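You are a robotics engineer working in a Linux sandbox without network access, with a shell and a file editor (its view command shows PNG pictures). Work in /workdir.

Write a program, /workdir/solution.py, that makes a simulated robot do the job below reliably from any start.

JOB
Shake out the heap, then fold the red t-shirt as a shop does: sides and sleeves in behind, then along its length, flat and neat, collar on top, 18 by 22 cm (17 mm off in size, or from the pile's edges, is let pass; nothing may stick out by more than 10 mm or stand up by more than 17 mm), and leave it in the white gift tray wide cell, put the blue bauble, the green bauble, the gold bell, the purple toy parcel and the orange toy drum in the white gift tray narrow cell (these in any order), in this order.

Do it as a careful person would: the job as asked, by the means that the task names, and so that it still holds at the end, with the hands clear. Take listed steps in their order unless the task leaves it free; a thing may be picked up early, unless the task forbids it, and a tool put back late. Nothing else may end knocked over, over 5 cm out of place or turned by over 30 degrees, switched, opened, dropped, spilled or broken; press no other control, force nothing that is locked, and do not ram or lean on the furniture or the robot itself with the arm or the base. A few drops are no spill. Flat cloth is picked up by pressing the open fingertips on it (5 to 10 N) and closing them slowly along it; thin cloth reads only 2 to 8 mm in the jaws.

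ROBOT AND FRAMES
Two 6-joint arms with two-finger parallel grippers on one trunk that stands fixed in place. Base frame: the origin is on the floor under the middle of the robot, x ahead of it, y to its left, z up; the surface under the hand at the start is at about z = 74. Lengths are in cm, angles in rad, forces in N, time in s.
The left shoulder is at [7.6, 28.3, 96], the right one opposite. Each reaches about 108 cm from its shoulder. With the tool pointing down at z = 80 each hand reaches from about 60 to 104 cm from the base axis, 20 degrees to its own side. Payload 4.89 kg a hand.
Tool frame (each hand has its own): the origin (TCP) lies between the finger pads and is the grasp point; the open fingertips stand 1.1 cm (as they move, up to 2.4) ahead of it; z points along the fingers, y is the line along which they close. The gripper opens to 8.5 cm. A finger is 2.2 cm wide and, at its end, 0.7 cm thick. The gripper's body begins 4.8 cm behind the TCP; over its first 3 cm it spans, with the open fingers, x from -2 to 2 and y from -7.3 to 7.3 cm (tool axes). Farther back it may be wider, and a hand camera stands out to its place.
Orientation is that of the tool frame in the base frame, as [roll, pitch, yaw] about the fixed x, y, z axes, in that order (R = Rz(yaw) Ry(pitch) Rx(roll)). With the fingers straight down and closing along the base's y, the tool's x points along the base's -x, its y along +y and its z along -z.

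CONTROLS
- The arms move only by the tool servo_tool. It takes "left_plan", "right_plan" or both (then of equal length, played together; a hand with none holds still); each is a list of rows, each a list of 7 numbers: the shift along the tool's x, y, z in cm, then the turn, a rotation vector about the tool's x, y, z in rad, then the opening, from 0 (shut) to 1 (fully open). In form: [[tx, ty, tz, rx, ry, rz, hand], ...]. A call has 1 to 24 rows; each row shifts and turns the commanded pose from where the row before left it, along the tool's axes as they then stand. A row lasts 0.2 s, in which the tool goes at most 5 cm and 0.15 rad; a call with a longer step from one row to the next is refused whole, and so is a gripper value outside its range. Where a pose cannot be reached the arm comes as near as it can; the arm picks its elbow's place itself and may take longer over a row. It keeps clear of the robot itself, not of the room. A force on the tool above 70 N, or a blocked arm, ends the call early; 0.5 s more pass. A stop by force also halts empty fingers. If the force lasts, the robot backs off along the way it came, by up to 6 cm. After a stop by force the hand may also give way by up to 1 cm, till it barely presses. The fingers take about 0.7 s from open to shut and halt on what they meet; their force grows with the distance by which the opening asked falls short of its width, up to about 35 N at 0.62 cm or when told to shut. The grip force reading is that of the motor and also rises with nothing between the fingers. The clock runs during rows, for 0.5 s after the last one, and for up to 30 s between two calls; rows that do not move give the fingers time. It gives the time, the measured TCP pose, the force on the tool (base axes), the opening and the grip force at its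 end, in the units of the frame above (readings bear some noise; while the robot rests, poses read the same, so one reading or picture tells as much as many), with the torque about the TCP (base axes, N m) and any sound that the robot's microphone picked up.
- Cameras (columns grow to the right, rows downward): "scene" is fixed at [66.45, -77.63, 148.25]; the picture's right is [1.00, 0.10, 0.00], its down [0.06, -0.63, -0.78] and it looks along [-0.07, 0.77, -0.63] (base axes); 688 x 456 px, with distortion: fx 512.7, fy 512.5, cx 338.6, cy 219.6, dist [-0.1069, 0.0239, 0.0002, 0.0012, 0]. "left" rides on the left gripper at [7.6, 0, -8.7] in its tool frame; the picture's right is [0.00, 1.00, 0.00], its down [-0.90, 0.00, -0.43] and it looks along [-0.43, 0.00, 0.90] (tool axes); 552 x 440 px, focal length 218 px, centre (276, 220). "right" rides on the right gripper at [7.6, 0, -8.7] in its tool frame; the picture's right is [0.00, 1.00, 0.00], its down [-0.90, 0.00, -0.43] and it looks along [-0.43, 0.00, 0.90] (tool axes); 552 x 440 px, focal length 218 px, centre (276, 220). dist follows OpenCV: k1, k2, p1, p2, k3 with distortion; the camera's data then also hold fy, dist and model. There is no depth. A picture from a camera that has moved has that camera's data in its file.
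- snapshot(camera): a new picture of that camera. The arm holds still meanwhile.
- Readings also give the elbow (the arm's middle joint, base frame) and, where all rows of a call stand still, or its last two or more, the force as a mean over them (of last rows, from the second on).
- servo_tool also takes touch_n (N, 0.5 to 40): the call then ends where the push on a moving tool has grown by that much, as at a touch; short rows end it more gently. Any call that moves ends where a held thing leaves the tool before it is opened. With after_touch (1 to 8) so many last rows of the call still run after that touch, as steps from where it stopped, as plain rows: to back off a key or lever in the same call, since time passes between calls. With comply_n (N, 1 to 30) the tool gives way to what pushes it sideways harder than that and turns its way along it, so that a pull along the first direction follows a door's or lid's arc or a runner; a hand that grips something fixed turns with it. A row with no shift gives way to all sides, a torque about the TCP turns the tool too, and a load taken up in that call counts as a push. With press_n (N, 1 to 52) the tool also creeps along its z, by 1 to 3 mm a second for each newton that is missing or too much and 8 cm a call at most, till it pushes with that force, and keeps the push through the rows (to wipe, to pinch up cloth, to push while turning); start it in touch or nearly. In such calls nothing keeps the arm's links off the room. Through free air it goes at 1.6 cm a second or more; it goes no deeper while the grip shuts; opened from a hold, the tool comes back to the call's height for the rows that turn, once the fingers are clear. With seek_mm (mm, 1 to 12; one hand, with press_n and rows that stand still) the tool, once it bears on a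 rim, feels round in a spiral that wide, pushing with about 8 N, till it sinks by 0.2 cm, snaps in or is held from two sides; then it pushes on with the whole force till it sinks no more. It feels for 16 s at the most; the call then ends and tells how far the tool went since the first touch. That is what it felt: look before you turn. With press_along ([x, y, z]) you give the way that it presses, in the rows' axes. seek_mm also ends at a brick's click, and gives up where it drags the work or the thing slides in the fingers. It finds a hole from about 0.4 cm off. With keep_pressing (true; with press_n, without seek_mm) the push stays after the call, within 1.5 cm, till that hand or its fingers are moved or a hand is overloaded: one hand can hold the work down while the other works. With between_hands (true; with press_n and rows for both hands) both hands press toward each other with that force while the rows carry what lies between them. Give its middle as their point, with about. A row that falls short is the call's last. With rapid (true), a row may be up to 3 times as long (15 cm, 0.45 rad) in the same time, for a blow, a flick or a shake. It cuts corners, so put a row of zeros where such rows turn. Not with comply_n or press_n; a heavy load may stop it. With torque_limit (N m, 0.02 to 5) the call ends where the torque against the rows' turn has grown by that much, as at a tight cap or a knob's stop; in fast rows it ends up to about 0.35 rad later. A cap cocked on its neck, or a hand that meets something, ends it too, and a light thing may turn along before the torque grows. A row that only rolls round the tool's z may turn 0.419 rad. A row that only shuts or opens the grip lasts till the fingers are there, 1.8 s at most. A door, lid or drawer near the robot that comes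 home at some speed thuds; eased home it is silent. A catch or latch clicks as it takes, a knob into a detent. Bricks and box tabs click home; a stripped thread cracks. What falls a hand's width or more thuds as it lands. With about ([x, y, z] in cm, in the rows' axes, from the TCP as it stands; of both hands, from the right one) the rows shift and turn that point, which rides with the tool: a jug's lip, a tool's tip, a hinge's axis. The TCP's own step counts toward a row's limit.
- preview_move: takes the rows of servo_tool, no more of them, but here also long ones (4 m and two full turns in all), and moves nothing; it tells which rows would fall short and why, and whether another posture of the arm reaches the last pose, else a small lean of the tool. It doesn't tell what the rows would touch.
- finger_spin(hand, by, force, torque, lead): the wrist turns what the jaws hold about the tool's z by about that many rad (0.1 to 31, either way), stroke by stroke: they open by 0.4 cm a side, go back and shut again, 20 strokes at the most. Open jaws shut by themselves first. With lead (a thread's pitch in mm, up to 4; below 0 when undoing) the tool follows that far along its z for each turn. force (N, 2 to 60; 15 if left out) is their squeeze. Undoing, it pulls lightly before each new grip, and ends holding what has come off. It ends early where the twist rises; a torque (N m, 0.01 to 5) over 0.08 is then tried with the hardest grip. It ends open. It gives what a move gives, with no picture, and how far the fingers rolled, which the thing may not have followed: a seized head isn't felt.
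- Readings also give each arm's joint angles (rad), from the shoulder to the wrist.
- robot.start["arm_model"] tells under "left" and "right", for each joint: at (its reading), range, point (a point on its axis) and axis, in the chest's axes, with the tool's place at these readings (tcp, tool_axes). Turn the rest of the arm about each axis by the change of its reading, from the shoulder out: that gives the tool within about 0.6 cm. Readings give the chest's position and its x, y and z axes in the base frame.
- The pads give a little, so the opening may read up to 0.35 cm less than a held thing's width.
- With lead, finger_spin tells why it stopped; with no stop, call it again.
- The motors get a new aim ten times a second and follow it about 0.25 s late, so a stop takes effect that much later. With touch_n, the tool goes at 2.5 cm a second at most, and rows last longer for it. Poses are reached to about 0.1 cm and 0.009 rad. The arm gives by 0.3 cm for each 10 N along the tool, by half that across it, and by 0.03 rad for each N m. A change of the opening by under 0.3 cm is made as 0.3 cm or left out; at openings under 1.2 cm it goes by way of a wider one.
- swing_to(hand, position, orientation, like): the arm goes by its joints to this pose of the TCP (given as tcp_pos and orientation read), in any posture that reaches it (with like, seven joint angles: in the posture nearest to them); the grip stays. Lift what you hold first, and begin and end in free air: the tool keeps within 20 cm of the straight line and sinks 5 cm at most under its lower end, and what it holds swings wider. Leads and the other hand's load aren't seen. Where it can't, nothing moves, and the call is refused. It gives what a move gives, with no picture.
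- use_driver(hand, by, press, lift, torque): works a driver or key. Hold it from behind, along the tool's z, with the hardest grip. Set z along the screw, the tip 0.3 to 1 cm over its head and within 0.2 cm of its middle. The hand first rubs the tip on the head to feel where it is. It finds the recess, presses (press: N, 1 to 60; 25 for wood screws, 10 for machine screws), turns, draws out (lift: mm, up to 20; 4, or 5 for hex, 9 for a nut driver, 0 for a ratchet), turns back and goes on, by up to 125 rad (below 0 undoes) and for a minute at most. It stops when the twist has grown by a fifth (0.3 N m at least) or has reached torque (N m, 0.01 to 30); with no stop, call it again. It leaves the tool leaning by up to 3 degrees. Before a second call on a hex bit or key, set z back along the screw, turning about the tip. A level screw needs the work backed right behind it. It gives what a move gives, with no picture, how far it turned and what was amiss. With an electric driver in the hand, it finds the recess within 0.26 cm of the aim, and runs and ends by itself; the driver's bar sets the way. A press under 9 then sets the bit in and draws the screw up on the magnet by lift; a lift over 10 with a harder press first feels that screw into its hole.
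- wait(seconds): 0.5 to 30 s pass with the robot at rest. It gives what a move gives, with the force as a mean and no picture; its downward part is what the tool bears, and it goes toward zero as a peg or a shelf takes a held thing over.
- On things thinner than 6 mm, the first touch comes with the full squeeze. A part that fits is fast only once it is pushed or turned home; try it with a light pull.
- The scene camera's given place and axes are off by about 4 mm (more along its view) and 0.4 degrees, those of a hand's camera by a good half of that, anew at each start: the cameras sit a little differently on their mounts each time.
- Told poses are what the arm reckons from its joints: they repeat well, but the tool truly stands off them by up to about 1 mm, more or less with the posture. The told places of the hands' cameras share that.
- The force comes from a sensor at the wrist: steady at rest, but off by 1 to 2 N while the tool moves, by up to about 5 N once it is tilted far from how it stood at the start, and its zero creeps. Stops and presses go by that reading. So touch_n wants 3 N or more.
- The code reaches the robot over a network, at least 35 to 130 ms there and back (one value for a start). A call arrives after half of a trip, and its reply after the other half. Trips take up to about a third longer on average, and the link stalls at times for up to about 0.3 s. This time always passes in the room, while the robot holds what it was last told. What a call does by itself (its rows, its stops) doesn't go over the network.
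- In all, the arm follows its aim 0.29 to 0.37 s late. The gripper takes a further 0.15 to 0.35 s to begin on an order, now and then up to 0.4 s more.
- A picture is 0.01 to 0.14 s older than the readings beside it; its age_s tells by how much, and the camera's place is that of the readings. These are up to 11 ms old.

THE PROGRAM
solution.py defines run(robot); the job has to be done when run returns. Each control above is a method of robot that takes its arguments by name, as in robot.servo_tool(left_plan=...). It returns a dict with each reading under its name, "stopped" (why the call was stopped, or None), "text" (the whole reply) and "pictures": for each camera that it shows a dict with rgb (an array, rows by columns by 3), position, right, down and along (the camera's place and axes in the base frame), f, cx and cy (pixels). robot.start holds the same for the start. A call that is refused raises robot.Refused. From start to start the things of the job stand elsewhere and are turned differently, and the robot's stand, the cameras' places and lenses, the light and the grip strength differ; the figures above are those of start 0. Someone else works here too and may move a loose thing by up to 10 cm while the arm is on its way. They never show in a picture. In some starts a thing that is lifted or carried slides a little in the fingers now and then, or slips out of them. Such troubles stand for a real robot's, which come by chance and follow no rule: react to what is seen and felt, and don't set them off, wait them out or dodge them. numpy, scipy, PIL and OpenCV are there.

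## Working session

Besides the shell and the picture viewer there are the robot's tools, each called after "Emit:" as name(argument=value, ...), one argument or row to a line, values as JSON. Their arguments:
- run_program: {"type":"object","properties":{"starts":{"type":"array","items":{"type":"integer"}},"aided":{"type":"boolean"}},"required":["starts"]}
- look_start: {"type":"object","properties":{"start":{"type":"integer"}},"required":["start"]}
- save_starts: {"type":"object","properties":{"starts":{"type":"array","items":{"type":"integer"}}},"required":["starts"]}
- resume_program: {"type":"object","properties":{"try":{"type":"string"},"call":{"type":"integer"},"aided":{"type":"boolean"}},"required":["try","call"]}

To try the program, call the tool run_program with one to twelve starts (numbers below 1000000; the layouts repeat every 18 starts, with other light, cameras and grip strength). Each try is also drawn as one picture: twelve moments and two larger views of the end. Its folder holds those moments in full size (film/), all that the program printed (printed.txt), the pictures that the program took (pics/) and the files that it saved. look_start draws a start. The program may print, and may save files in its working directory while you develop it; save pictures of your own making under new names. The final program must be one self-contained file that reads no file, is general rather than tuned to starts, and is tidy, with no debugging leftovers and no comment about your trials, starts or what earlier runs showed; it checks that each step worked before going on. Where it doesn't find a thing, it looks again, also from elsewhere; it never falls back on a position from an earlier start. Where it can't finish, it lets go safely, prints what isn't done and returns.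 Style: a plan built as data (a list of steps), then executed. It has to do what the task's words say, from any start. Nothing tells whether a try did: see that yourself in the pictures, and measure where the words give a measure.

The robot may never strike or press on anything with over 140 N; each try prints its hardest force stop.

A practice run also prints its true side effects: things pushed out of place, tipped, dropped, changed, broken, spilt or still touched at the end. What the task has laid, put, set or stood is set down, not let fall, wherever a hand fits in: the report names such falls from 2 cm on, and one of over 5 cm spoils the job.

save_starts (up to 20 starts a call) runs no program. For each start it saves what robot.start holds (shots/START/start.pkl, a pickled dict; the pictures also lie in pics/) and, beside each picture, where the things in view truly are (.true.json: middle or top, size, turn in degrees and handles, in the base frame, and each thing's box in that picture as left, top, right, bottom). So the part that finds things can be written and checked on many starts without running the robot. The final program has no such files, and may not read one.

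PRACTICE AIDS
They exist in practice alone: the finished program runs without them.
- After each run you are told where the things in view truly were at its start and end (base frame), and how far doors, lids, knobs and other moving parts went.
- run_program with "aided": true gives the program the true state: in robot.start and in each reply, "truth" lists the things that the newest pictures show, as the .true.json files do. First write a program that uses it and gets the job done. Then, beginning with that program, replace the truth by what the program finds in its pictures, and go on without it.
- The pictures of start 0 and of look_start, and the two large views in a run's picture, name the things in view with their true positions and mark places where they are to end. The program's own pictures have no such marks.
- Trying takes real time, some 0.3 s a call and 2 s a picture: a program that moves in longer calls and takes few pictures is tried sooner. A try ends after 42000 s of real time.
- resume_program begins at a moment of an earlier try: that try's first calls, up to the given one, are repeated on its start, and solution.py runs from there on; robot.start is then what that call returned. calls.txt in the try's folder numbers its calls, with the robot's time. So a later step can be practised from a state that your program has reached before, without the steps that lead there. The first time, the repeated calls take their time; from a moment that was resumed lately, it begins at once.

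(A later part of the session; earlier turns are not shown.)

```bash
cd /workdir && cat src/b_see.py
```

```text
# ------------------------------------------------------------------ seeing

def pixel_of(picture, points):
    """Where points of the room lie in a hand camera's picture (column, row)."""
    ray = np.asarray(points, float) - picture["position"]
    depth = np.maximum(ray @ picture["along"], 1e-3)
    return np.stack([picture["cx"] + picture["f"] * (ray @ picture["right"]) / depth,
                     picture["cy"] + picture["f"] * (ray @ picture["down"]) / depth], -1) - 0.5


def disc(radius):
    return cv2.getStructuringElement(cv2.MORPH_ELLIPSE, (2 * radius + 1, 2 * radius + 1))


def largest(mask):
    labels, count = ndimage.label(mask)
    return labels == 1 + np.argmax(np.bincount(labels.ravel())[1:]) if count else mask


def hull(mask):
    corners = cv2.convexHull(np.argwhere(mask)[:, ::-1].astype(np.int32))
    return cv2.fillConvexPoly(np.zeros(mask.shape, np.uint8), corners, 1) > 0


def refined(misfit, guess, steps, effort):
    """The best fit near a guess, found by a search that begins with these steps."""
    simplex = np.vstack([guess, guess + np.diag(steps)])
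    return optimize.minimize(misfit, guess, method="Nelder-Mead", options=dict(initial_simplex=simplex, maxfev=effort))


class Chart:
    """A hand camera's picture redrawn as a plan of the table, at `height` above it."""

    def __init__(self, picture, centre, half, height=0.4, cell=0.2):
        self.cell, self.height, self.eye = cell, height, np.asarray(picture["position"], float) - (0, 0, TABLE)
        self.corner = np.asarray(centre, float) - half
        size = np.round(2 * np.asarray(half) / cell).astype(int)
        self.places = self.corner + cell * np.moveaxis(np.indices(size), 0, -1)
        column, row = np.moveaxis(pixel_of(picture, np.dstack([self.places, np.full(size, TABLE + height)])), -1, 0)
        rows, columns = picture["rgb"].shape[:2]
        past_fingers = (row < 0.565 * rows) | ((abs(column - columns / 2) < 0.1 * columns) & (row < 0.8 * rows))
        self.seen = (column > 0) & (column < columns - 1) & (row > 0) & past_fingers
        self.rgb = cv2.remap(cv2.GaussianBlur(picture["rgb"].astype(np.float32), (0, 0), 0.7),
                             column.astype(np.float32), row.astype(np.float32), cv2.INTER_LINEAR)
        r, g, b = np.moveaxis(self.rgb / (self.rgb.sum(-1, keepdims=True) + 12), -1, 0)
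        self.red = (r - g > 0.11) & (g - b < 0.05)
        self.green = (g - r > 0.055) & (g - b > -0.012)
        self.hue, self.saturation, _ = np.moveaxis(cv2.cvtColor(self.rgb / 255, cv2.COLOR_RGB2HSV), -1, 0)

    def coloured(self, hues, saturation):
        return (self.hue > hues[0]) & (self.hue < hues[1]) & (self.saturation > saturation) & self.seen

    def opened(self, mask, radius):
        return cv2.morphologyEx(mask.astype(np.uint8), cv2.MORPH_OPEN, disc(round(radius / self.cell))) > 0

    def closed(self, mask, radius):
        return cv2.morphologyEx(mask.astype(np.uint8), cv2.MORPH_CLOSE, disc(round(radius / self.cell))) > 0

    def area(self, mask):
        return float(mask.sum()) * self.cell ** 2

    def read(self, layer, places):
        """The values of a layer of this chart at places on the table."""
        index = np.moveaxis((np.asarray(places) - self.corner) / self.cell, -1, 0)
        return ndimage.map_coordinates(layer.astype(np.float32), index, order=1)


class Mat:
    """The green mat: its middle, and the bounds of the part that nothing else stands on."""

    def __init__(self, chart):
        free = largest(chart.opened(ndimage.binary_fill_holes(chart.closed(chart.green | chart.red, 0.6)), 3.0))
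        if chart.area(free & chart.green) < 600:
            raise Trouble("no green mat in view")
        x, y = chart.places[free].T
        (self.near, end), (self.right, self.left) = np.percentile(x, [0.3, 99.7]), np.percentile(y, [0.3, 99.7])
        self.centre = np.array([self.near + end, self.right + self.left]) / 2
        lanes = abs(chart.places[0, :, 1] - self.centre[1] - 3) < 20
        self.far = float(np.percentile(np.where(free, chart.places[..., 0], 0).max(0)[lanes], 2))
        self.whole = bool(chart.seen[ndimage.binary_dilation(free, iterations=4)].mean() > 0.985)

    def covers(self, places, margin=0.5):
        x, y = np.moveaxis(places, -1, 0)
        return np.min([x - self.near + 1.5, self.far + 1 - x, y - self.right, self.left - y], 0) > margin


class Tray:
    """The gift tray, found by the bright lines of its rim. Its own axes run along and across the cells."""

    RIM, FLOOR = 4.0, 0.4
    HALF, WALLS = 13.9, (-15.05, -8.8, 15.05)
    LINES = np.vstack([np.linspace((-HALF, WALLS[0]), (-HALF, WALLS[2]), 60),
                       np.linspace((HALF, WALLS[0]), (HALF, WALLS[2]), 60),
                       np.linspace(np.c_[[-HALF] * 3, WALLS], np.c_[[HALF] * 3, WALLS], 56).reshape(-1, 2)])

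    def __init__(self, picture, near):
        chart = Chart(picture, near, (30, 30), self.RIM)
        light = np.log(chart.rgb.min(-1) + 20)
        lines = cv2.morphologyEx(light, cv2.MORPH_TOPHAT, disc(3)).clip(0, 0.15) / 0.15 * chart.seen
        lines = cv2.GaussianBlur(lines.astype(np.float32), (0, 0), 1.0)
        guesses = []
        for angle in np.r_[-0.6:0.61:0.03, np.pi - 0.6:np.pi + 0.61:0.03]:
            pattern = np.zeros((211, 211), np.float32)
            pattern[tuple(np.round(self.placed(self.LINES, (0, 0, angle)) / chart.cell + 105).astype(int).T)] = 1
            _, score, _, (column, row) = cv2.minMaxLoc(cv2.matchTemplate(np.pad(lines, 30), pattern, cv2.TM_CCORR))
            guesses.append((score, *chart.places[row + 75, column + 75], angle))
        self.pose = refined(lambda pose: -chart.read(lines, self.placed(self.LINES, pose)).mean(),
                            max(guesses)[1:], (0.2, 0.2, 0.01), 600).x
        rim = self.placed(self.LINES, self.pose)
        self.score, self.shown = chart.read(lines, rim).sum() / max(1, chart.read(chart.seen, rim).sum()), chart.read(chart.seen, rim).mean()  #D
        if chart.read(lines, rim).sum() < 0.4 * max(chart.read(chart.seen, rim).sum(), 0.6 * len(rim)):
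            raise Trouble("no gift tray in view")
        self.centre = self.pose[:2]
        self.along = heading(self.pose[2]) * np.sign(np.cos(self.pose[2]))
        self.narrow, self.wide = self.placed(np.c_[(0, 0), np.convolve(self.WALLS, (0.5, 0.5), "valid")], self.pose)

    @staticmethod
    def placed(points, pose):
        return np.asarray(pose[:2]) + points @ np.array([heading(pose[2]), normal(heading(pose[2]))])

    def holds(self, cell, places, margin):
        """Whether places lie in a cell (0 narrow, 1 wide), at least `margin` from its walls."""
        away, axis = np.subtract(places, self.centre), heading(self.pose[2])
        along, across = away @ axis, away @ normal(axis)
        return np.min([self.HALF - abs(along), across - self.WALLS[cell], self.WALLS[cell + 1] - across], 0) > margin

    def covers(self, places, margin=0.5):
        return self.holds(1, places, margin)


class Shirt:
    """The shirt's outline in a chart and the star of its print; `ground` is the mat or the tray."""

    def __init__(self, chart, ground):
        self.chart, self.ground = chart, ground
        red, free = chart.opened(chart.red & chart.seen, 0.4), ground.covers(chart.places)
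        if chart.area(red & free) < 40:
            raise Trouble("no red shirt in view")
        pale = chart.rgb[..., 1] > 1.9 * np.median(chart.rgb[red & free][:, 1])
        motif = chart.opened(pale & ~chart.green & ground.covers(chart.places, 2.0) & hull(red & free), 0.4)
        pieces, _ = ndimage.label(chart.closed(red | motif, 0.4))
        self.mask = ndimage.binary_fill_holes(pieces == np.argmax(np.bincount(pieces[red & free])))
        self.print_area = chart.area(motif & self.mask)
        star = largest(chart.coloured((30, 65), 0.4) & self.mask)
        self.star = chart.places[star].mean(0) if chart.area(star) > 1.5 else None
        self.points = chart.places[self.mask]
        self.centre = self.points.mean(0)

    def tips(self):
        """The places within safe reach that stick out most, best first, each with the way it points."""
        points = self.points[self.ground.covers(self.points, 2.0 if isinstance(self.ground, Mat) else 5.0)]
        away = points - self.centre
        spread = np.linalg.norm(away, axis=1)
        found = []
        while spread.max(initial=0) > 0 and len(found) < 4:
            best = np.argmax(spread)
            found.append((points[best], unit(away[best])))
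            spread[away @ found[-1][1] > 0.75 * spread] = 0
        if not found:
            raise Trouble("no part of the shirt lies where it can be pinched")
        return found

    def purchase(self, near, outward, closing, width, radius=7.0):
        """The spot farthest `outward`, around `near`, at which both open fingertips stand on cloth."""
        around = self.points[np.linalg.norm(self.points - near, axis=1) < radius]
        feet = [closing * a * (width / 2 + 0.45) + normal(closing) * b for a in (-1, 0, 1) for b in (-0.8, 0, 0.8)]
        margin = 0.3 if isinstance(self.ground, Mat) else 2.5
        firm = [(self.chart.read(self.mask, around + foot) > 0.5) & self.ground.covers(around + foot, margin)
                for foot in feet]
        around = around[np.all(firm, 0)]
        if not len(around):
            raise Trouble("no cloth to pinch where a corner should be")
        return around[np.argmax(around @ outward - 0.15 * np.linalg.norm(around - near, axis=1))]


# The flat shirt: across from its middle, and down from the tips of its collar.
HALF_OUTLINE = [(0, 1.3), (3, 0.9), (5, 0), (9, 2.0), (13.3, 4.5), (23.8, 9.2), (19.5, 18), (16, 16.5), (16, 42.2)]
OUTLINE = np.array(HALF_OUTLINE + [(-a, b) for a, b in HALF_OUTLINE[::-1]])
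LENGTH, BODY_WIDTH = 42.2, 32.0
PRINT_FOOT = np.array([0, 20.5])
CORNERS = {"hem": ((16, 42.2), (0.7, 0.7)), "sleeves": ((23.8, 9.2), (0.97, -0.25))}    # place, way it points


class Drape:
    """The flat shirt with one crease along `line`, fitted to the outline of a shirt laid down by two hands."""

    FINE, ORIGIN = 0.25, np.array([-26.0, -2.0])

    def __init__(self, shirt, line, trail):
        self.shirt, self.line, self.trail = shirt, line, trail
        pattern = np.zeros((210, 190), np.uint8)
        cv2.fillPoly(pattern, [np.round((OUTLINE - self.ORIGIN) / self.FINE).astype(np.int32)[:, ::-1]], 1)
        self.pattern = cv2.GaussianBlur(pattern.astype(np.float32), (0, 0), 1.6)
        self.grid = np.moveaxis(np.mgrid[-36:37, -5:53], 0, -1).astype(float)
        self.outline = cv2.GaussianBlur(shirt.mask.astype(np.float32), (0, 0), 2.0)
        target = self.seen(0.0, 0.0)
        along = (target * self.grid[..., 0]).sum() / target.sum()
        guesses = []
        for angle in np.arange(0, 2 * np.pi, np.pi / 24):
            depth = OUTLINE @ normal(heading(angle))
            for offset in np.arange(depth.min(), (depth.min() + depth.max()) / 2 + 1, 2.0):
                shift = (OUTLINE @ heading(angle)).mean()
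                model = self.model(angle, offset, shift)
                shift += (model * self.grid[..., 0]).sum() / model.sum() - along
                guesses.append((self.overlap(self.model(angle, offset, shift), target), angle, offset, shift))
        fits = [refined(self.misfit, (*guess[1:], 0, 0), (0.08, 1.5, 1.5, 0.05, 1.2), 220)
                for guess in sorted(guesses)[-6:]]
        best = min(fits, key=lambda fit: fit.fun)
        self.match, self.fit = 1 - best.fun, best.x
        self.flat = self.model(*best.x[:3]).sum() > 0.95 * self.pattern.sum() * self.FINE ** 2

    def cloth_at(self, points):
        index = ((points - self.ORIGIN) / self.FINE).astype(np.float32)
        return cv2.remap(self.pattern, index[..., 1], index[..., 0], cv2.INTER_LINEAR)

    def model(self, angle, offset, shift):
        along, across = heading(angle), normal(heading(angle))
        foot, depth = (self.grid[..., :1] + shift) * along + offset * across, self.grid[..., 1:] * across
        both = np.maximum(self.cloth_at(foot + depth), self.cloth_at(foot - depth))
        return both * np.clip(self.grid[..., 1] + 0.5, 0, 1)

    def frame(self, skew, lag):
        trail = heading(bearing(self.trail) + skew)
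        return self.line + lag * trail, np.array([normal(trail), trail])

    def seen(self, skew, lag):
        origin, axes = self.frame(skew, lag)
        return self.shirt.chart.read(self.outline, origin + self.grid @ axes)

    @staticmethod
    def overlap(a, b):
        return np.minimum(a, b).sum() / np.maximum(a, b).sum()

    def misfit(self, fit):
        astray = max(0, abs(fit[3]) - 0.2) + 0.05 * max(0, abs(fit[4]) - 3)
        return 1 - self.overlap(self.model(*fit[:3]), self.seen(*fit[3:])) + astray

    def place(self, point):
        """Where a point of the flat shirt lies on the table."""
        angle, offset, shift = self.fit[:3]
        origin, axes = self.frame(*self.fit[3:])
        return origin + np.array([point @ heading(angle) - shift, abs(point @ normal(heading(angle)) - offset)]) @ axes

    def covered(self, point):
        """Whether another part of the shirt lies over or under this point of it."""
        across = normal(heading(self.fit[0]))
        depth = point @ across - self.fit[1]
        return abs(depth) > 4 and self.cloth_at((point - 2 * depth * across)[None, None])[0, 0] > 0.1

    def corners(self, kind):
        """Both hem corners or both sleeve tips as (place, way it points); neither if one is covered."""
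        found = []
        for side in (1, -1):
            corner, way = np.array(CORNERS[kind]) * (side, 1)
            inner = corner - 2.5 * way
            if self.covered(inner):
                return []
            pointing = self.place(inner) - self.place(inner - 4 * way)
            found.append((self.place(inner) + 2.5 * unit(pointing), unit(pointing)))
        return found


class Lay:
    """The edges of a shirt that lies straight, measured across (u) and down (v) in its own frame."""

    STEP = 0.1

    def __init__(self, shirt, down):
        if shirt.star is None:
            raise Trouble("the shirt's print does not show")
        self.shirt, self.down = shirt, unit(down)
        self.measure()
        self.neck, self.star = np.array([normal(self.down), self.down]) @ (shirt.star - shirt.centre)
        across = np.linspace(-6, 6, 49)
        shape = np.interp(abs(across), *np.array(HALF_OUTLINE[:5]).T)
        gaps = min((self.top(self.neck + shift + across) - shape for shift in np.linspace(-1, 1, 11)), key=np.std)
        self.collar, self.collar_error = gaps.mean(), gaps.std()
        self.hem = float(np.median(self.bottom(self.hem_middle() + across)))
        self.length = self.hem - self.collar

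    def measure(self):
        self.u = self.v = np.arange(-30, 30, self.STEP)
        places = self.place(self.u[:, None, None], self.v[None, :, None])
        cloth = self.shirt.chart.read(ndimage.gaussian_filter(self.shirt.mask * 1.0, 1.0), places) > 0.5
        self.sides = {-1: self.u[cloth.argmax(0)], 1: self.u[::-1][cloth[::-1].argmax(0)]}
        self.tops = np.where(cloth.any(1), self.v[cloth.argmax(1)], self.v[-1])
        self.bottoms = self.v[::-1][cloth[:, ::-1].argmax(1)]
        self.first, self.last = self.v[cloth.any(0)][[0, -1]]

    def straightened(self):
        """The same shirt, measured along the line from its star to the middle of its hem."""
        return Lay(self.shirt, self.place(self.hem_middle(), self.hem - 5) - self.shirt.star)

    def place(self, u, v):
        return self.shirt.centre + u * normal(self.down) + v * self.down

    def top(self, u):
        return np.interp(u, self.u, self.tops)

    def bottom(self, u):
        return np.interp(u, self.u, self.bottoms)

    def edge(self, side, start, end):
        """One side's edge between two shares of the length, counted from the collar."""
        share = (self.v - self.first) / (self.last - self.first)
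        return self.sides[side][(share >= start) & (share <= end)]

    def side(self, side, share):
        """Where one side's edge runs at a share of the length."""
        share = np.clip(share, 0.15, 0.88)
        return float(np.median(self.edge(side, share - 0.07, share + 0.07)))

    def width(self, share):
        return self.side(1, share) - self.side(-1, share)

    def hem_middle(self):
        return (self.side(1, 1) + self.side(-1, 1)) / 2


class Pile:
    """The folded shirt in the wide cell, from three pictures; the last one is taken from straight above."""

    LEVELS = np.arange(0.8, 7.5, 0.15)

    def __init__(self, pictures, tray, down):
        chart = Chart(pictures[-1], tray.wide, (17, 15), 2.2, cell=0.1)
        self.shirt = shirt = Shirt(chart, tray)
        if shirt.star is None or tray.holds(1, shirt.points, -0.6).mean() < 0.99:
            raise Trouble("the shirt does not lie face up in the wide cell")
        red, away = chart.closed(chart.red & shirt.mask, 0.2), chart.places - shirt.star
        shirt.mask = ndimage.binary_fill_holes(red | hull(red) & (away @ down > 0) & (abs(away @ normal(down)) < 6))

        heights, sure = self.relief(pictures, chart)
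        rims = tray.placed(np.linspace(np.c_[(-10, -10), tray.WALLS[1:]], np.c_[(10, 10), tray.WALLS[1:]]), tray.pose)
        heights += tray.RIM - tray.FLOOR - np.median(chart.read(heights, rims), 0).mean()
        cloth = cv2.erode(red.astype(np.uint8), disc(6)) > 0
        usual, self.height = np.percentile(heights[cloth & (sure >= np.percentile(sure[cloth], 5))], (50, 98.5))
        self.bulge = self.height - usual
        self.heights, self.sure = heights, sure  #D

        lay = Lay(shirt, down)
        middles = lay.edge(1, 0.1, 0.8) / 2 + lay.edge(-1, 0.1, 0.8) / 2
        self.lay = lay = Lay(shirt, down + np.polyfit(lay.STEP * np.arange(len(middles)), middles, 1)[0] * normal(down))
        across = np.linspace(lay.side(-1, 0.5), lay.side(1, 0.5), 80)
        edges = [lay.edge(1, 0, 1), -lay.edge(-1, 0, 1), -lay.top(across), lay.bottom(across)]
        usual, most = np.array([np.percentile(edge, (60, 100)) for edge in edges]).T
        self.width, self.length, self.usual_width = most[:2].sum(), most[2:].sum(), usual[:2].sum()
        self.jut = (most - usual - (0, 0, 0.4, 0)).max()        # the collar's tips stand out by their cut
        self.juts = most - usual  #D

    def relief(self, pictures, chart):
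        """At each place, the level at which the pictures' grain agrees best, and how well it does."""
        greys = [np.log(picture["rgb"].sum(-1, dtype=np.float32) + 30) for picture in pictures]
        scores = []
        for level in self.LEVELS:
            points = np.dstack([chart.places, np.full(chart.seen.shape, TABLE + level)])
            grains = [self.grain(cv2.remap(grey, pixel_of(picture, points).astype(np.float32), None, cv2.INTER_LINEAR))
                      for picture, grey in zip(pictures, greys)]
            scores.append(cv2.GaussianBlur(np.mean([a * b for a, b in combinations(grains, 2)], 0), (0, 0), 6))
        return ndimage.median_filter(self.LEVELS[np.argmax(scores, 0)], 7), np.max(scores, 0)

    @staticmethod
    def grain(view):
        fine = cv2.GaussianBlur(view, (0, 0), 0.8) - cv2.GaussianBlur(view, (0, 0), 4)
        return fine / np.sqrt(cv2.GaussianBlur(fine ** 2, (0, 0), 3) + 1e-5)


# Its width in the jaws and by how much they may squeeze it; the height at which its outline is measured, that
# outline's area from straight above and how it grows with a slanting view; its hues; its place along the cell.
Trinket = namedtuple("Trinket", "width squeeze level area growth hues slot")
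TRINKETS = {
    "purple toy parcel": Trinket(3.0, 0.2, 1.4, 7.2, 0.6, (245, 315), 10.1),
    "orange toy drum": Trinket(3.0, 0.2, 2.6, 7.0, 0.0, (10, 28), -10.1),
    "gold bell": Trinket(3.0, 0.2, 1.2, 7.0, 0.4, (29, 58), 0.0),
    "blue bauble": Trinket(3.45, 0.41, 1.8, 9.0, 0.3, (205, 240), 4.9),
    "green bauble": Trinket(3.45, 0.41, 1.8, 9.0, 0.3, (115, 162), -4.9),
}


class Sighting:
    """A trinket in one picture: where it is if it stands as high as the tray's floor, and how it is turned."""

    def __init__(self, picture, name, near, half):
        trinket = TRINKETS[name]
        chart = Chart(picture, near, half, Tray.FLOOR + trinket.level, cell=0.1)
        self.eye, self.height = chart.eye, chart.height
        found = []
        for blob, colour in list(self.white_discs(chart) if "drum" in name else ()) or self.coloured_blobs(chart, name):
            slant = np.linalg.norm(chart.places[blob].mean(0) - self.eye[:2]) / (self.eye[2] - self.height)
            misfit = abs(np.log(chart.area(blob) / trinket.area / (1 + trinket.growth * slant)))
            inner, outer = (cv2.dilate(blob.astype(np.uint8), disc(radius)) > 0 for radius in (3, 9))
            unlike = np.log((chart.rgb[outer & ~inner] + 10) / (np.median(chart.rgb[blob & colour], 0) + 10))
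            contrast = np.percentile(np.linalg.norm(unlike, axis=1), 20)
            self.all = getattr(self, "all", []) + [(*chart.places[blob].mean(0).round(1), round(chart.area(blob), 1), round(misfit, 2), round(contrast, 2))]  #D
            if misfit < 0.6 and contrast > (0.15 if "drum" in name else 0.28) and chart.seen[inner].all():
                found.append((min(contrast, 1.0) - misfit, blob))
        if not found:
            raise Trouble(f"no {name} in view")
        blob = max(found, key=lambda entry: entry[0])[1]
        self.spot = chart.places[blob].mean(0)
        self.area = chart.area(blob)  #D
        slope = np.stack(np.gradient(cv2.GaussianBlur(chart.saturation, (0, 0), 1.2)), -1)[blob] @ (1, 1j)
        self.yaw = float(np.angle((slope ** 4 / (abs(slope) ** 2 + 1e-9)).sum()) / 4)

    @staticmethod
    def pieces(chart, mask):
        labels, _ = ndimage.label(chart.opened(mask, 0.9))
        areas = np.bincount(labels.ravel()) * chart.cell ** 2
        return [labels == i for i in np.flatnonzero((areas > 4.5) & (areas < 24))]

    def coloured_blobs(self, chart, name):
        hues = TRINKETS[name].hues
        for least in np.arange(0.42 if hues[1] < 60 else 0.18, 0.6, 0.08):
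            colour = chart.opened(chart.coloured(hues, least), 0.1)
            whole = ndimage.binary_fill_holes(chart.closed(colour, 1.1 if "parcel" in name else 0.6))
            for piece in self.pieces(chart, whole):
                yield hull(piece), colour

    def white_discs(self, chart):
        """An upright drum shows little but its round white head."""
        light = chart.rgb.min(-1) * chart.seen
        for share in 0.92 ** np.arange(1, 8):
            white = light > share * np.percentile(light, 99.8)
            for piece in self.pieces(chart, white):
                radius = np.linalg.norm(chart.places[piece] - chart.places[piece].mean(0), axis=1).max()
                self.rnd = getattr(self, "rnd", []) + [(*chart.places[piece].mean(0).round(1), share, round(chart.area(piece) / np.pi / radius ** 2, 2))]  #D
                if chart.area(piece) > 0.9 * np.pi * radius ** 2:
                    yield piece, white

    def crossed(self, other):
        """With a sighting from elsewhere: the trinket's spot, and the height of what it stands on."""
        mine, its = ((s.eye[:2] - s.spot) / (s.eye[2] - s.height) for s in (self, other))
        rise = (other.spot - self.spot) @ (mine - its) / ((mine - its) @ (mine - its))
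        log("     crossed", self.spot, other.spot, "rise", rise, "areas", self.area, other.area)  #D
        if np.linalg.norm(self.spot - other.spot + rise * (mine - its)) > 0.9 or not -2 < rise < 5:
            raise Trouble("it has moved")
        return self.spot + rise * mine, Tray.FLOOR + rise
```

```bash
cd /workdir && cat src/d_trinkets.py; cat dev/tab2.py; ls runs | tail -60
```

```text
# ------------------------------------------------------------------ the trinkets

# Places of the hand, from the tray's middle: over the narrow cell first, then along the card, then farther off.
LOOKOUTS = [(4, -10), (-6, 5), (-6, 17), (-18, -8), (-18, 10), (-6, -26), (12, 6), (18, -24)]
LIFT = 4.5                  # clears the tray's rim and the trinkets that are packed already


class Packer:
    """The steps that concern the trinkets; the right hand does them all."""

    def __init__(self, work):
        self.work = work
        self.spots = {}             # where the trinkets lay at the last look round
        self.origin = None          # the TCP at which the one in the hand was picked up
        self.looks = Counter()      # how often each has been looked at closely,
        self.picks = Counter()      # and how often reached for

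    @staticmethod
    def over(spot, height, axes):
        """The TCP that has the fingertips at `height` and the middle of the pads over `spot`."""
        return np.array([*(spot - 0.9 * axes[:2, 2]), tcp_over(spot, height, axes)[2]])

    def pitch_for(self, stations):
        """The least pitch with which the hand gets to all stations (spot, height, yaw)."""
        for pitch in (0, 0.15, 0.3, 0.45, -0.25):
            poses = [(spot, height, fingers_down(yaw, pitch)) for spot, height, yaw in stations]
            if self.work.reaches({"right": [(self.over(*pose), pose[2]) for pose in poses]}):
                return pitch
        raise Trouble("it is out of reach")

    def view(self, spot, height):
        axes = fingers_down(np.pi / 2, self.pitch_for([(spot, height, np.pi / 2)]))
        self.work.go({"right": (self.over(spot, height, axes), axes)})
        return self.work.picture("right")

    def look_round(self, wanted):
        """Finds the tray and the trinkets afresh, looking from further places until all `wanted` are seen."""
        work, self.spots = self.work, {}
        work.go({"left": work.parked()})
        for shift in ((-2, -12), (-2, -2), (8, -16), (-10, -20)):
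            with suppress(Trouble):
                work.tray = Tray(self.view(work.tray.centre + shift, 32), work.tray.centre)
                break
        else:
            raise Trouble("the gift tray is not in view")
        for shift in LOOKOUTS:
            with suppress(Trouble):
                picture = self.view(work.tray.centre + shift, 16)
                for name in set(TRINKETS) - set(self.spots):
                    with suppress(Trouble):
                        self.spots[name] = Sighting(picture, name, work.tray.centre + shift, (28, 19)).spot
            log("look t=%.0f" % work.reading["clock"], shift, "tray", work.tray.pose, work.tray.score, {n.split()[0]: np.round(s, 1).tolist() for n, s in sorted(self.spots.items())})  #D
            if set(wanted) <= set(self.spots):
                return
        raise Trouble("not in view: " + ", ".join(set(wanted) - set(self.spots)))

    def packed(self, name):
        return name in self.spots and self.work.tray.holds(0, self.spots[name], 0.3)

    def sight(self, name):
        """From two close views: the trinket's spot, the height of what it stands on, and its turn."""
        shift = ((12, 2.6), (9, 8), (11, -2))[self.looks[name] % 3]
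        self.looks[name] += 1
        aside = Sighting(self.view(self.spots[name] + shift, 10.5), name, self.spots[name], (9, 9))
        above = Sighting(self.view(aside.spot + (0, -1), 10.5), name, aside.spot, (9, 9))
        spot, ground = above.crossed(aside)
        if self.work.tray.holds(1, spot, 0.0) and ground > 1.6:     # on the shirt
            return spot, ground, above.yaw
        return above.spot, Tray.FLOOR, above.yaw

    def clearance(self, name, places):
        """How far places are from the other trinkets and the tray's walls."""
        tray = self.work.tray
        gaps = [np.linalg.norm(places[:, None] - tray.placed(tray.LINES, tray.pose), axis=-1).min(1)]
        gaps += [np.linalg.norm(places - spot, axis=1) - 1.8 for other, spot in self.spots.items() if other != name]
        return np.min(gaps, 0)

    def closing_line(self, name, spot, yaw):
        """The bearing along which to close: with room for the fingers, and square to the parcel's faces."""
        along = bearing(self.work.tray.along)
        if "parcel" in name:
            angles = along + (yaw - along + np.pi / 4) % (np.pi / 2) - np.pi / 4 + np.array([0, -np.pi / 2])
        else:
            angles = along + np.arange(-2.0, 1.1, 0.2)
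        reach = TRINKETS[name].width / 2 + 1.5
        room = [self.clearance(name, spot + reach * np.array([heading(a), -heading(a)])).min() for a in angles]
        liked = along - 0.9 * (self.picks[name] % 3)
        return angles[np.argmax(np.minimum(room, 1.2) - 0.4 * abs(angles - liked))]

    def free_slot(self, name):
        """The trinket's own place in the narrow cell, or the roomiest one if that is taken."""
        tray, slots = self.work.tray, np.linspace(-10.1, 10.1, 102)
        places = tray.narrow + slots[:, None] * tray.along
        gaps = [np.linalg.norm(places - spot, axis=1) for other, spot in self.spots.items() if other != name]
        return places[np.argmax(np.min([*gaps, np.full(len(slots), 4.6)], 0) - 0.1 * abs(slots - TRINKETS[name].slot))]

    def lower(self, by):
        """Lowers the hand until it or what it holds touches something; tells whether it did."""
        return self.work.move({"right": [(self.work.tcp("right") - (0, 0, by),)]}, step=0.4, touch_n=3.5)

    def gripping(self):
        work = self.work
        return work.reading["right_grip_force"] > 3 or work.opening("right") > work.asked["right"] + 0.12

    def close_on(self, trinket):
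        """Closes the fingers in small steps, no harder than need be; tells whether they hold the trinket alone."""
        work = self.work
        for less in np.arange(trinket.squeeze % 0.32, 1.2, 0.32):
            work.set_jaws({"right": trinket.width - less})
            work.say("gripped")  #D
            if work.opening("right") > trinket.width + 0.15:
                return False
            if less > trinket.squeeze - 0.1 and self.gripping():
                return True
        raise Trouble("the fingers did not close on it")

    def pick(self, name, spot, ground, axes):
        """Sets the open fingers round the trinket and grips it, keeping them off the shirt."""
        work, trinket = self.work, TRINKETS[name]
        spare = 0.7 if work.tray.holds(1, spot, 0.0) else 0.15
        self.picks[name] += 1
        work.move({"right": [(self.over(spot, ground + 7, axes), axes, trinket.width + 1.7),
                             (self.over(spot, ground + 4.6, axes),)]})
        if self.lower(4.6 - spare):
            work.say("touched")  #D
            if work.height("right") > ground + spare + 1.1:
                work.move({"right": [(self.over(spot, ground + 7, axes),)]})
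                raise Trouble("the fingers met something beside it")
            work.move({"right": [(work.tcp("right") + (0, 0, spare + 0.2),)]})
        for _ in range(3):
            self.origin = work.tcp("right")
            if self.close_on(trinket):
                return
            work.set_jaws({"right": trinket.width + 1.7})
            work.move({"right": [(work.tcp("right") + (0, 0, 0.5),)]})
        raise Trouble("something else lies between the fingers")

    def route(self, spot, slot):
        """The way from `spot` to `slot`; from before the tray it leads round the shirt, not over it."""
        tray = self.work.tray
        ahead = (spot - tray.centre) @ tray.along
        if ahead >= -tray.HALF:
            return [spot, slot]
        lane = min(ahead + 2.5, -tray.HALF - 3)
        return [spot + (lane - ahead) * tray.along, tray.narrow + lane * tray.along, slot]

    def carry(self, route, tcp, axes):
        """Lifts the trinket no higher than need be and takes it along `route` to over `tcp`."""
        work = self.work
        z, lean = max(self.origin[2] + 2.0, tcp[2] + LIFT), tcp[:2] - route[-1]
        work.move({"right": [((*work.tcp("right")[:2], z),), ((*(route[0] + lean), z),),
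                             *(((*(spot + lean), z), axes) for spot in route[1:])]}, step=3.0)
        work.say("carried")  #D

    def set_down(self, tcp):
        """Lowers the trinket till it touches; returns by how much the hand stayed above `tcp`."""
        self.lower(self.work.tcp("right")[2] - tcp[2] + 0.6)
        self.work.say("set")  #D
        return self.work.tcp("right")[2] - tcp[2]

    def open_and_rise(self):
        work, self.origin = self.work, None
        work.set_jaws({"right": work.opening("right") + 0.9})
        work.move({"right": [(work.tcp("right") + (0, 0, 3),)]}, step=1.5)
        work.move({"right": [((*work.tcp("right")[:2], TABLE + 13),)]})

    def pack(self, name):
        """Sets one trinket down in the narrow cell and sees that it is there."""
        work = self.work
        if name not in self.spots:
            self.look_round([name])
        if not self.packed(name):
            spot, ground, turned = self.sight(name)
            slot = self.free_slot(name)
            yaws = np.array([self.closing_line(name, spot, turned), bearing(work.tray.along)]) + np.pi / 2
            route = self.route(spot, slot)
            pitch = self.pitch_for([(spot, 8, yaws[0]), (spot, 0, yaws[0]),
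                                    *((place, 5, yaws[1]) for place in route[1:]), (slot, 0, yaws[1])])
            log("pick", name, spot, ground, "yaw %.0f" % np.degrees(turned), "closing", yaws[0], "pitch", pitch, "slot", slot)  #D
            self.pick(name, spot, ground, fingers_down(yaws[0], pitch))
            axes = fingers_down(yaws[1], pitch)
            goal = self.over(slot, work.height("right") - ground + Tray.FLOOR, axes)
            self.carry(route, goal, axes)
            if not self.gripping():
                raise Trouble("it slipped out of the fingers")
            if self.set_down(goal) > 1.6:
                raise Trouble("it met something above the cell's floor")
            self.open_and_rise()
            self.look_round([name])
        if not self.packed(name):
            raise Trouble("it does not lie in the narrow cell")

    def check_all(self):
        self.look_round(TRINKETS)
        astray = [name for name in TRINKETS if not self.packed(name)]
        if astray:
            raise Trouble("not in the narrow cell: " + ", ".join(astray))

    def let_go(self):
        """Takes a trinket that is still held back to where it was picked up."""
        self.spots = {}
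        if self.origin is not None:
            if self.gripping():
                with suppress(Trouble):
                    self.carry([self.origin[:2]], self.origin, self.work.axes("right"))
                    self.set_down(self.origin)
            self.open_and_rise()
import sys,glob,re,numpy as np
R=[]
for d in sorted(sum([glob.glob('/workdir/runs/'+g) for g in sys.argv[1:]],[]),key=lambda d:(d.split('/')[-1][:3],int(d.split('start')[1]))):
    try: L=open(d+'/log.txt').read().split('\n')
    except: continue
    x={};last=None
    for l in L:
        if l.startswith('X '): x=eval(l[l.index('{'):])
        if 'TRUE' in l: last=l
        if l.startswith('fold') and 'left' in l: n1=float(l.split('neck to edge')[1].split()[0])
        if l.startswith('fold') and 'right' in l:
            strip=np.array(l.split('widths')[1].split('neck')[0].split(),float); n2=float(l.split('neck to edge')[1].split()[0]); st=float(last.split('top')[1].split()[0])-74 if last else 0
        if l.startswith('pile'):
            g=lambda k:float(l.split(' '+k+' ')[1].split()[0])
            w=np.array(l.split('widths')[1].split('height')[0].split(),float); j=eval(l.split('juts')[1].split('star')[0]); ax=eval(l.split('axis')[1])
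            R.append(dict(run=d.split('/')[-1].replace('start',''),x=x,strip=strip,n1=n1,n2=n2,st=st,len=g('len'),width=g('width'),usual=g('usual'),w=w,h=g('height'),b=g('bulge'),j=j,ax=ax[0],true=float(last.split('top')[1].split()[0])-74.4 if last else 0))
if __name__=='__main__':
    for r in R:
        print(r['run'].ljust(7),' '.join(str(v).replace(' ','') for v in r['x'].values()).ljust(36),'|',' '.join('%.1f'%v for v in r['strip'][::2]),'n %.1f %.1f t%.1f'%(r['n1'],r['n2'],r['st']),'| L%.1f W%.1f U%.1f'%(r['len'],r['width'],r['usual']),' '.join('%.1f'%v for v in r['w'][::2]),'h%.1f(%.1f) b%.1f'%(r['h'],r['true'],r['b']),'j',' '.join('%.1f'%v for v in r['j'][:3]),'%+d'%round(r['ax']))
033_start14
034_start14
035_start14
036_start14
037_start14
038_start14
039_start14
040_start14
041_start0
041_start1
041_start11
041_start12
041_start14
041_start16
041_start2
041_start3
041_start5
041_start7
041_start8
041_start9
042_start0
042_start10
042_start12
042_start13
042_start14
042_start15
042_start16
042_start17
042_start3
042_start4
042_start6
042_start7
043_start0
043_start1
043_start11
043_start13
043_start14
043_start15
043_start17
043_start2
043_start4
043_start5
043_start8
043_start9
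044_start1
045_start0
046_start1008
046_start1009
046_start1010
046_start1011
046_start1012
046_start1013
046_start1014
046_start1015
046_start1016
046_start1017
046_start1018
046_start1019
047_start1008
048_start1009
```

```bash
cd /workdir && python3 dev/tab2.py '041_*' '042_*' '043_*' '044_*' '045_*'; for d in runs/046_*; do echo == $d; grep -v "pack the\|find the\|Done: shake\|Done: spread\|Done: fold the" $d/printed.txt; done
```

```text
== runs/046_start1008
The pile is 19.2 to 20.6 cm wide, 21.2 cm long and 4.1 cm high; its edges stick out by 0.8 cm, the hem by -0.0 cm, and it stands up by 1.5 cm.
 264 s  Could not fold it into the wide cell: the pile is off in size.
The pile is 18.7 to 19.1 cm wide, 22.2 cm long and 4.1 cm high; its edges stick out by 0.7 cm, the hem by -0.7 cm, and it stands up by 1.4 cm.
 601 s  Done: fold it into the wide cell.
 752 s  Done: see all five in the narrow cell.
All steps are done.
== runs/046_start1009
The pile is 17.0 to 17.5 cm wide, 22.8 cm long and 3.9 cm high; its edges stick out by 0.7 cm, the hem by 0.1 cm, and it stands up by 1.0 cm.
 255 s  Done: fold it into the wide cell.
 426 s  Done: see all five in the narrow cell.
All steps are done.
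== runs/046_start1010
The pile is 16.1 to 17.4 cm wide, 21.7 cm long and 4.9 cm high; its edges stick out by 1.1 cm, the hem by 1.2 cm, and it stands up by 1.5 cm.
 305 s  Could not fold it into the wide cell: the pile is off in size.
The pile is 16.6 to 17.9 cm wide, 20.8 cm long and 4.3 cm high; its edges stick out by 0.7 cm, the hem by -0.7 cm, and it stands up by 1.2 cm.
 692 s  Done: fold it into the wide cell.
 874 s  Done: see all five in the narrow cell.
All steps are done.
== runs/046_start1011
The pile is 16.9 to 17.6 cm wide, 21.4 cm long and 4.1 cm high; its edges stick out by 0.4 cm, the hem by 0.2 cm, and it stands up by 1.7 cm.
 261 s  Could not fold it into the wide cell: the pile is not flat.
The pile is 16.8 to 17.2 cm wide, 20.9 cm long and 4.5 cm high; its edges stick out by 0.2 cm, the hem by -0.1 cm, and it stands up by 1.8 cm.
 679 s  Could not fold it into the wide cell: the pile is not flat.
 912 s  Could not spread the shirt: no pair of corners lies free.
The pile is 15.5 to 16.1 cm wide, 21.2 cm long and 5.5 cm high; its edges stick out by 0.4 cm, the hem by 0.7 cm, and it stands up by 2.6 cm.
1201 s  Could not fold it into the wide cell: the pile is off in size.
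1368 s  Could not spread the shirt: no pair of corners lies free.
1460 s  Could not spread the shirt: no pair of corners lies free.
The pile is 16.7 to 19.1 cm wide, 20.4 cm long and 4.6 cm high; its edges stick out by 1.7 cm, the hem by -1.1 cm, and it stands up by 1.1 cm.
1818 s  Could not fold it into the wide cell: something sticks out of the pile.
1985 s  Done: see all five in the narrow cell.
Not done: fold it into the wide cell.
== runs/046_start1012
The pile is 17.1 to 17.8 cm wide, 22.2 cm long and 3.6 cm high; its edges stick out by 0.5 cm, the hem by 0.1 cm, and it stands up by 1.0 cm.
 270 s  Done: fold it into the wide cell.
 453 s  Done: see all five in the narrow cell.
All steps are done.
== runs/046_start1013
The cloth hides the tray; going by the look just before.
The pile is 18.3 to 19.4 cm wide, 21.2 cm long and 4.2 cm high; its edges stick out by 0.8 cm, the hem by -0.4 cm, and it stands up by 1.5 cm.
 259 s  Done: fold it into the wide cell.
 432 s  Done: see all five in the narrow cell.
All steps are done.
== runs/046_start1014
The cloth hides the tray; going by the look just before.
The pile is 17.6 to 19.2 cm wide, 21.0 cm long and 4.3 cm high; its edges stick out by 0.9 cm, the hem by -0.7 cm, and it stands up by 1.1 cm.
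 251 s  Could not fold it into the wide cell: the pile is not flat.
 517 s  Could not fold the left side in: the fold is not straight.
The pile is 18.6 to 19.8 cm wide, 21.9 cm long and 3.2 cm high; its edges stick out by 0.8 cm, the hem by 0.3 cm, and it stands up by 0.6 cm.
 822 s  Could not fold it into the wide cell: the pile is off in size.
 862 s  Could not shake out the heap: no red shirt in view.
1080 s  Could not shake out the heap: its sleeves do not come free.
1167 s  Could not spread the shirt: no pair of corners lies free.
1338 s  Could not fold the right side in: the strip is 17.7 to 19.1 cm wide.
The pile is 18.5 to 19.5 cm wide, 21.8 cm long and 3.6 cm high; its edges stick out by 0.5 cm, the hem by 0.2 cm, and it stands up by 1.2 cm.
1388 s  Done: fold it into the wide cell.
1561 s  Done: see all five in the narrow cell.
Not done: fold the right side in.
== runs/046_start1015
The pile is 17.5 to 18.1 cm wide, 21.8 cm long and 3.4 cm high; its edges stick out by 0.5 cm, the hem by -0.5 cm, and it stands up by 0.5 cm.
 259 s  Done: fold it into the wide cell.
 406 s  Done: see all five in the narrow cell.
All steps are done.
== runs/046_start1016
The pile is 18.8 to 20.7 cm wide, 21.0 cm long and 5.2 cm high; its edges stick out by 1.5 cm, the hem by -0.0 cm, and it stands up by 2.5 cm.
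 226 s  Could not fold it into the wide cell: the pile is off in size.
 484 s  Could not fold the left side in: the fold is not straight.
 695 s  Could not spread the shirt: no pair of corners lies free.
 912 s  Could not spread the shirt: the left hand lost what it held.
The pile is 16.3 to 17.7 cm wide, 22.4 cm long and 4.8 cm high; its edges stick out by 1.1 cm, the hem by 0.6 cm, and it stands up by 1.7 cm.
1233 s  Could not fold it into the wide cell: the pile is off in size.
1463 s  Could not shake out the heap: its sleeves do not come free.
1639 s  Could not spread the shirt: the left hand lost what it held.
The pile is 16.9 to 17.4 cm wide, 22.7 cm long and 5.1 cm high; its edges stick out by 1.0 cm, the hem by 2.0 cm, and it stands up by 2.2 cm.
2149 s  Could not fold it into the wide cell: something sticks out of the pile.
2331 s  Done: see all five in the narrow cell.
Not done: fold it into the wide cell.
== runs/046_start1017
The pile is 16.6 to 18.1 cm wide, 21.9 cm long and 4.2 cm high; its edges stick out by 1.0 cm, the hem by 0.5 cm, and it stands up by 0.9 cm.
 268 s  Could not fold it into the wide cell: something sticks out of the pile.
The pile is 16.8 to 17.8 cm wide, 21.4 cm long and 4.1 cm high; its edges stick out by 0.7 cm, the hem by -0.0 cm, and it stands up by 1.1 cm.
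 669 s  Done: fold it into the wide cell.
 829 s  Done: see all five in the narrow cell.
All steps are done.
== runs/046_start1018
The pile is 17.5 to 18.2 cm wide, 22.3 cm long and 3.5 cm high; its edges stick out by 1.1 cm, the hem by 1.0 cm, and it stands up by 0.8 cm.
 196 s  Could not fold it into the wide cell: something sticks out of the pile.
The pile is 17.6 to 18.2 cm wide, 21.4 cm long and 4.2 cm high; its edges stick out by 0.7 cm, the hem by 0.2 cm, and it stands up by 0.9 cm.
 582 s  Done: fold it into the wide cell.
 746 s  Done: see all five in the narrow cell.
All steps are done.
== runs/046_start1019
The pile is 17.2 to 17.8 cm wide, 21.4 cm long and 5.0 cm high; its edges stick out by 0.4 cm, the hem by -0.1 cm, and it stands up by 2.1 cm.
 269 s  Could not fold it into the wide cell: the pile is not flat.
 366 s  Could not spread the shirt: no pair of corners lies free.
 612 s  Could not fold the left side in: the fold is not straight.
The pile is 18.2 to 19.7 cm wide, 21.8 cm long and 4.0 cm high; its edges stick out by 0.9 cm, the hem by 0.3 cm, and it stands up by 1.0 cm.
 939 s  Could not fold it into the wide cell: the pile is off in size.
1212 s  Could not fold the right side in: the fold is not straight.
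1451 s  Could not fold the right side in: the left hand stopped 9 cm short (out of reach).
The pile is 18.7 to 19.7 cm wide, 21.7 cm long and 3.2 cm high; its edges stick out by 0.7 cm, the hem by -0.4 cm, and it stands up by 0.6 cm.
1776 s  Could not fold it into the wide cell: the pile is off in size.
1931 s  Done: see all five in the narrow cell.
Not done: fold it into the wide cell.Traceback (most recent call last):
  File "/workdir/dev/tab2.py", line 15, in <module>
    w=np.array(l.split('widths')[1].split('height')[0].split(),float); j=eval(l.split('juts')[1].split('star')[0]); ax=eval(l.split('axis')[1])
ValueError: could not convert string to float: 'star'
```

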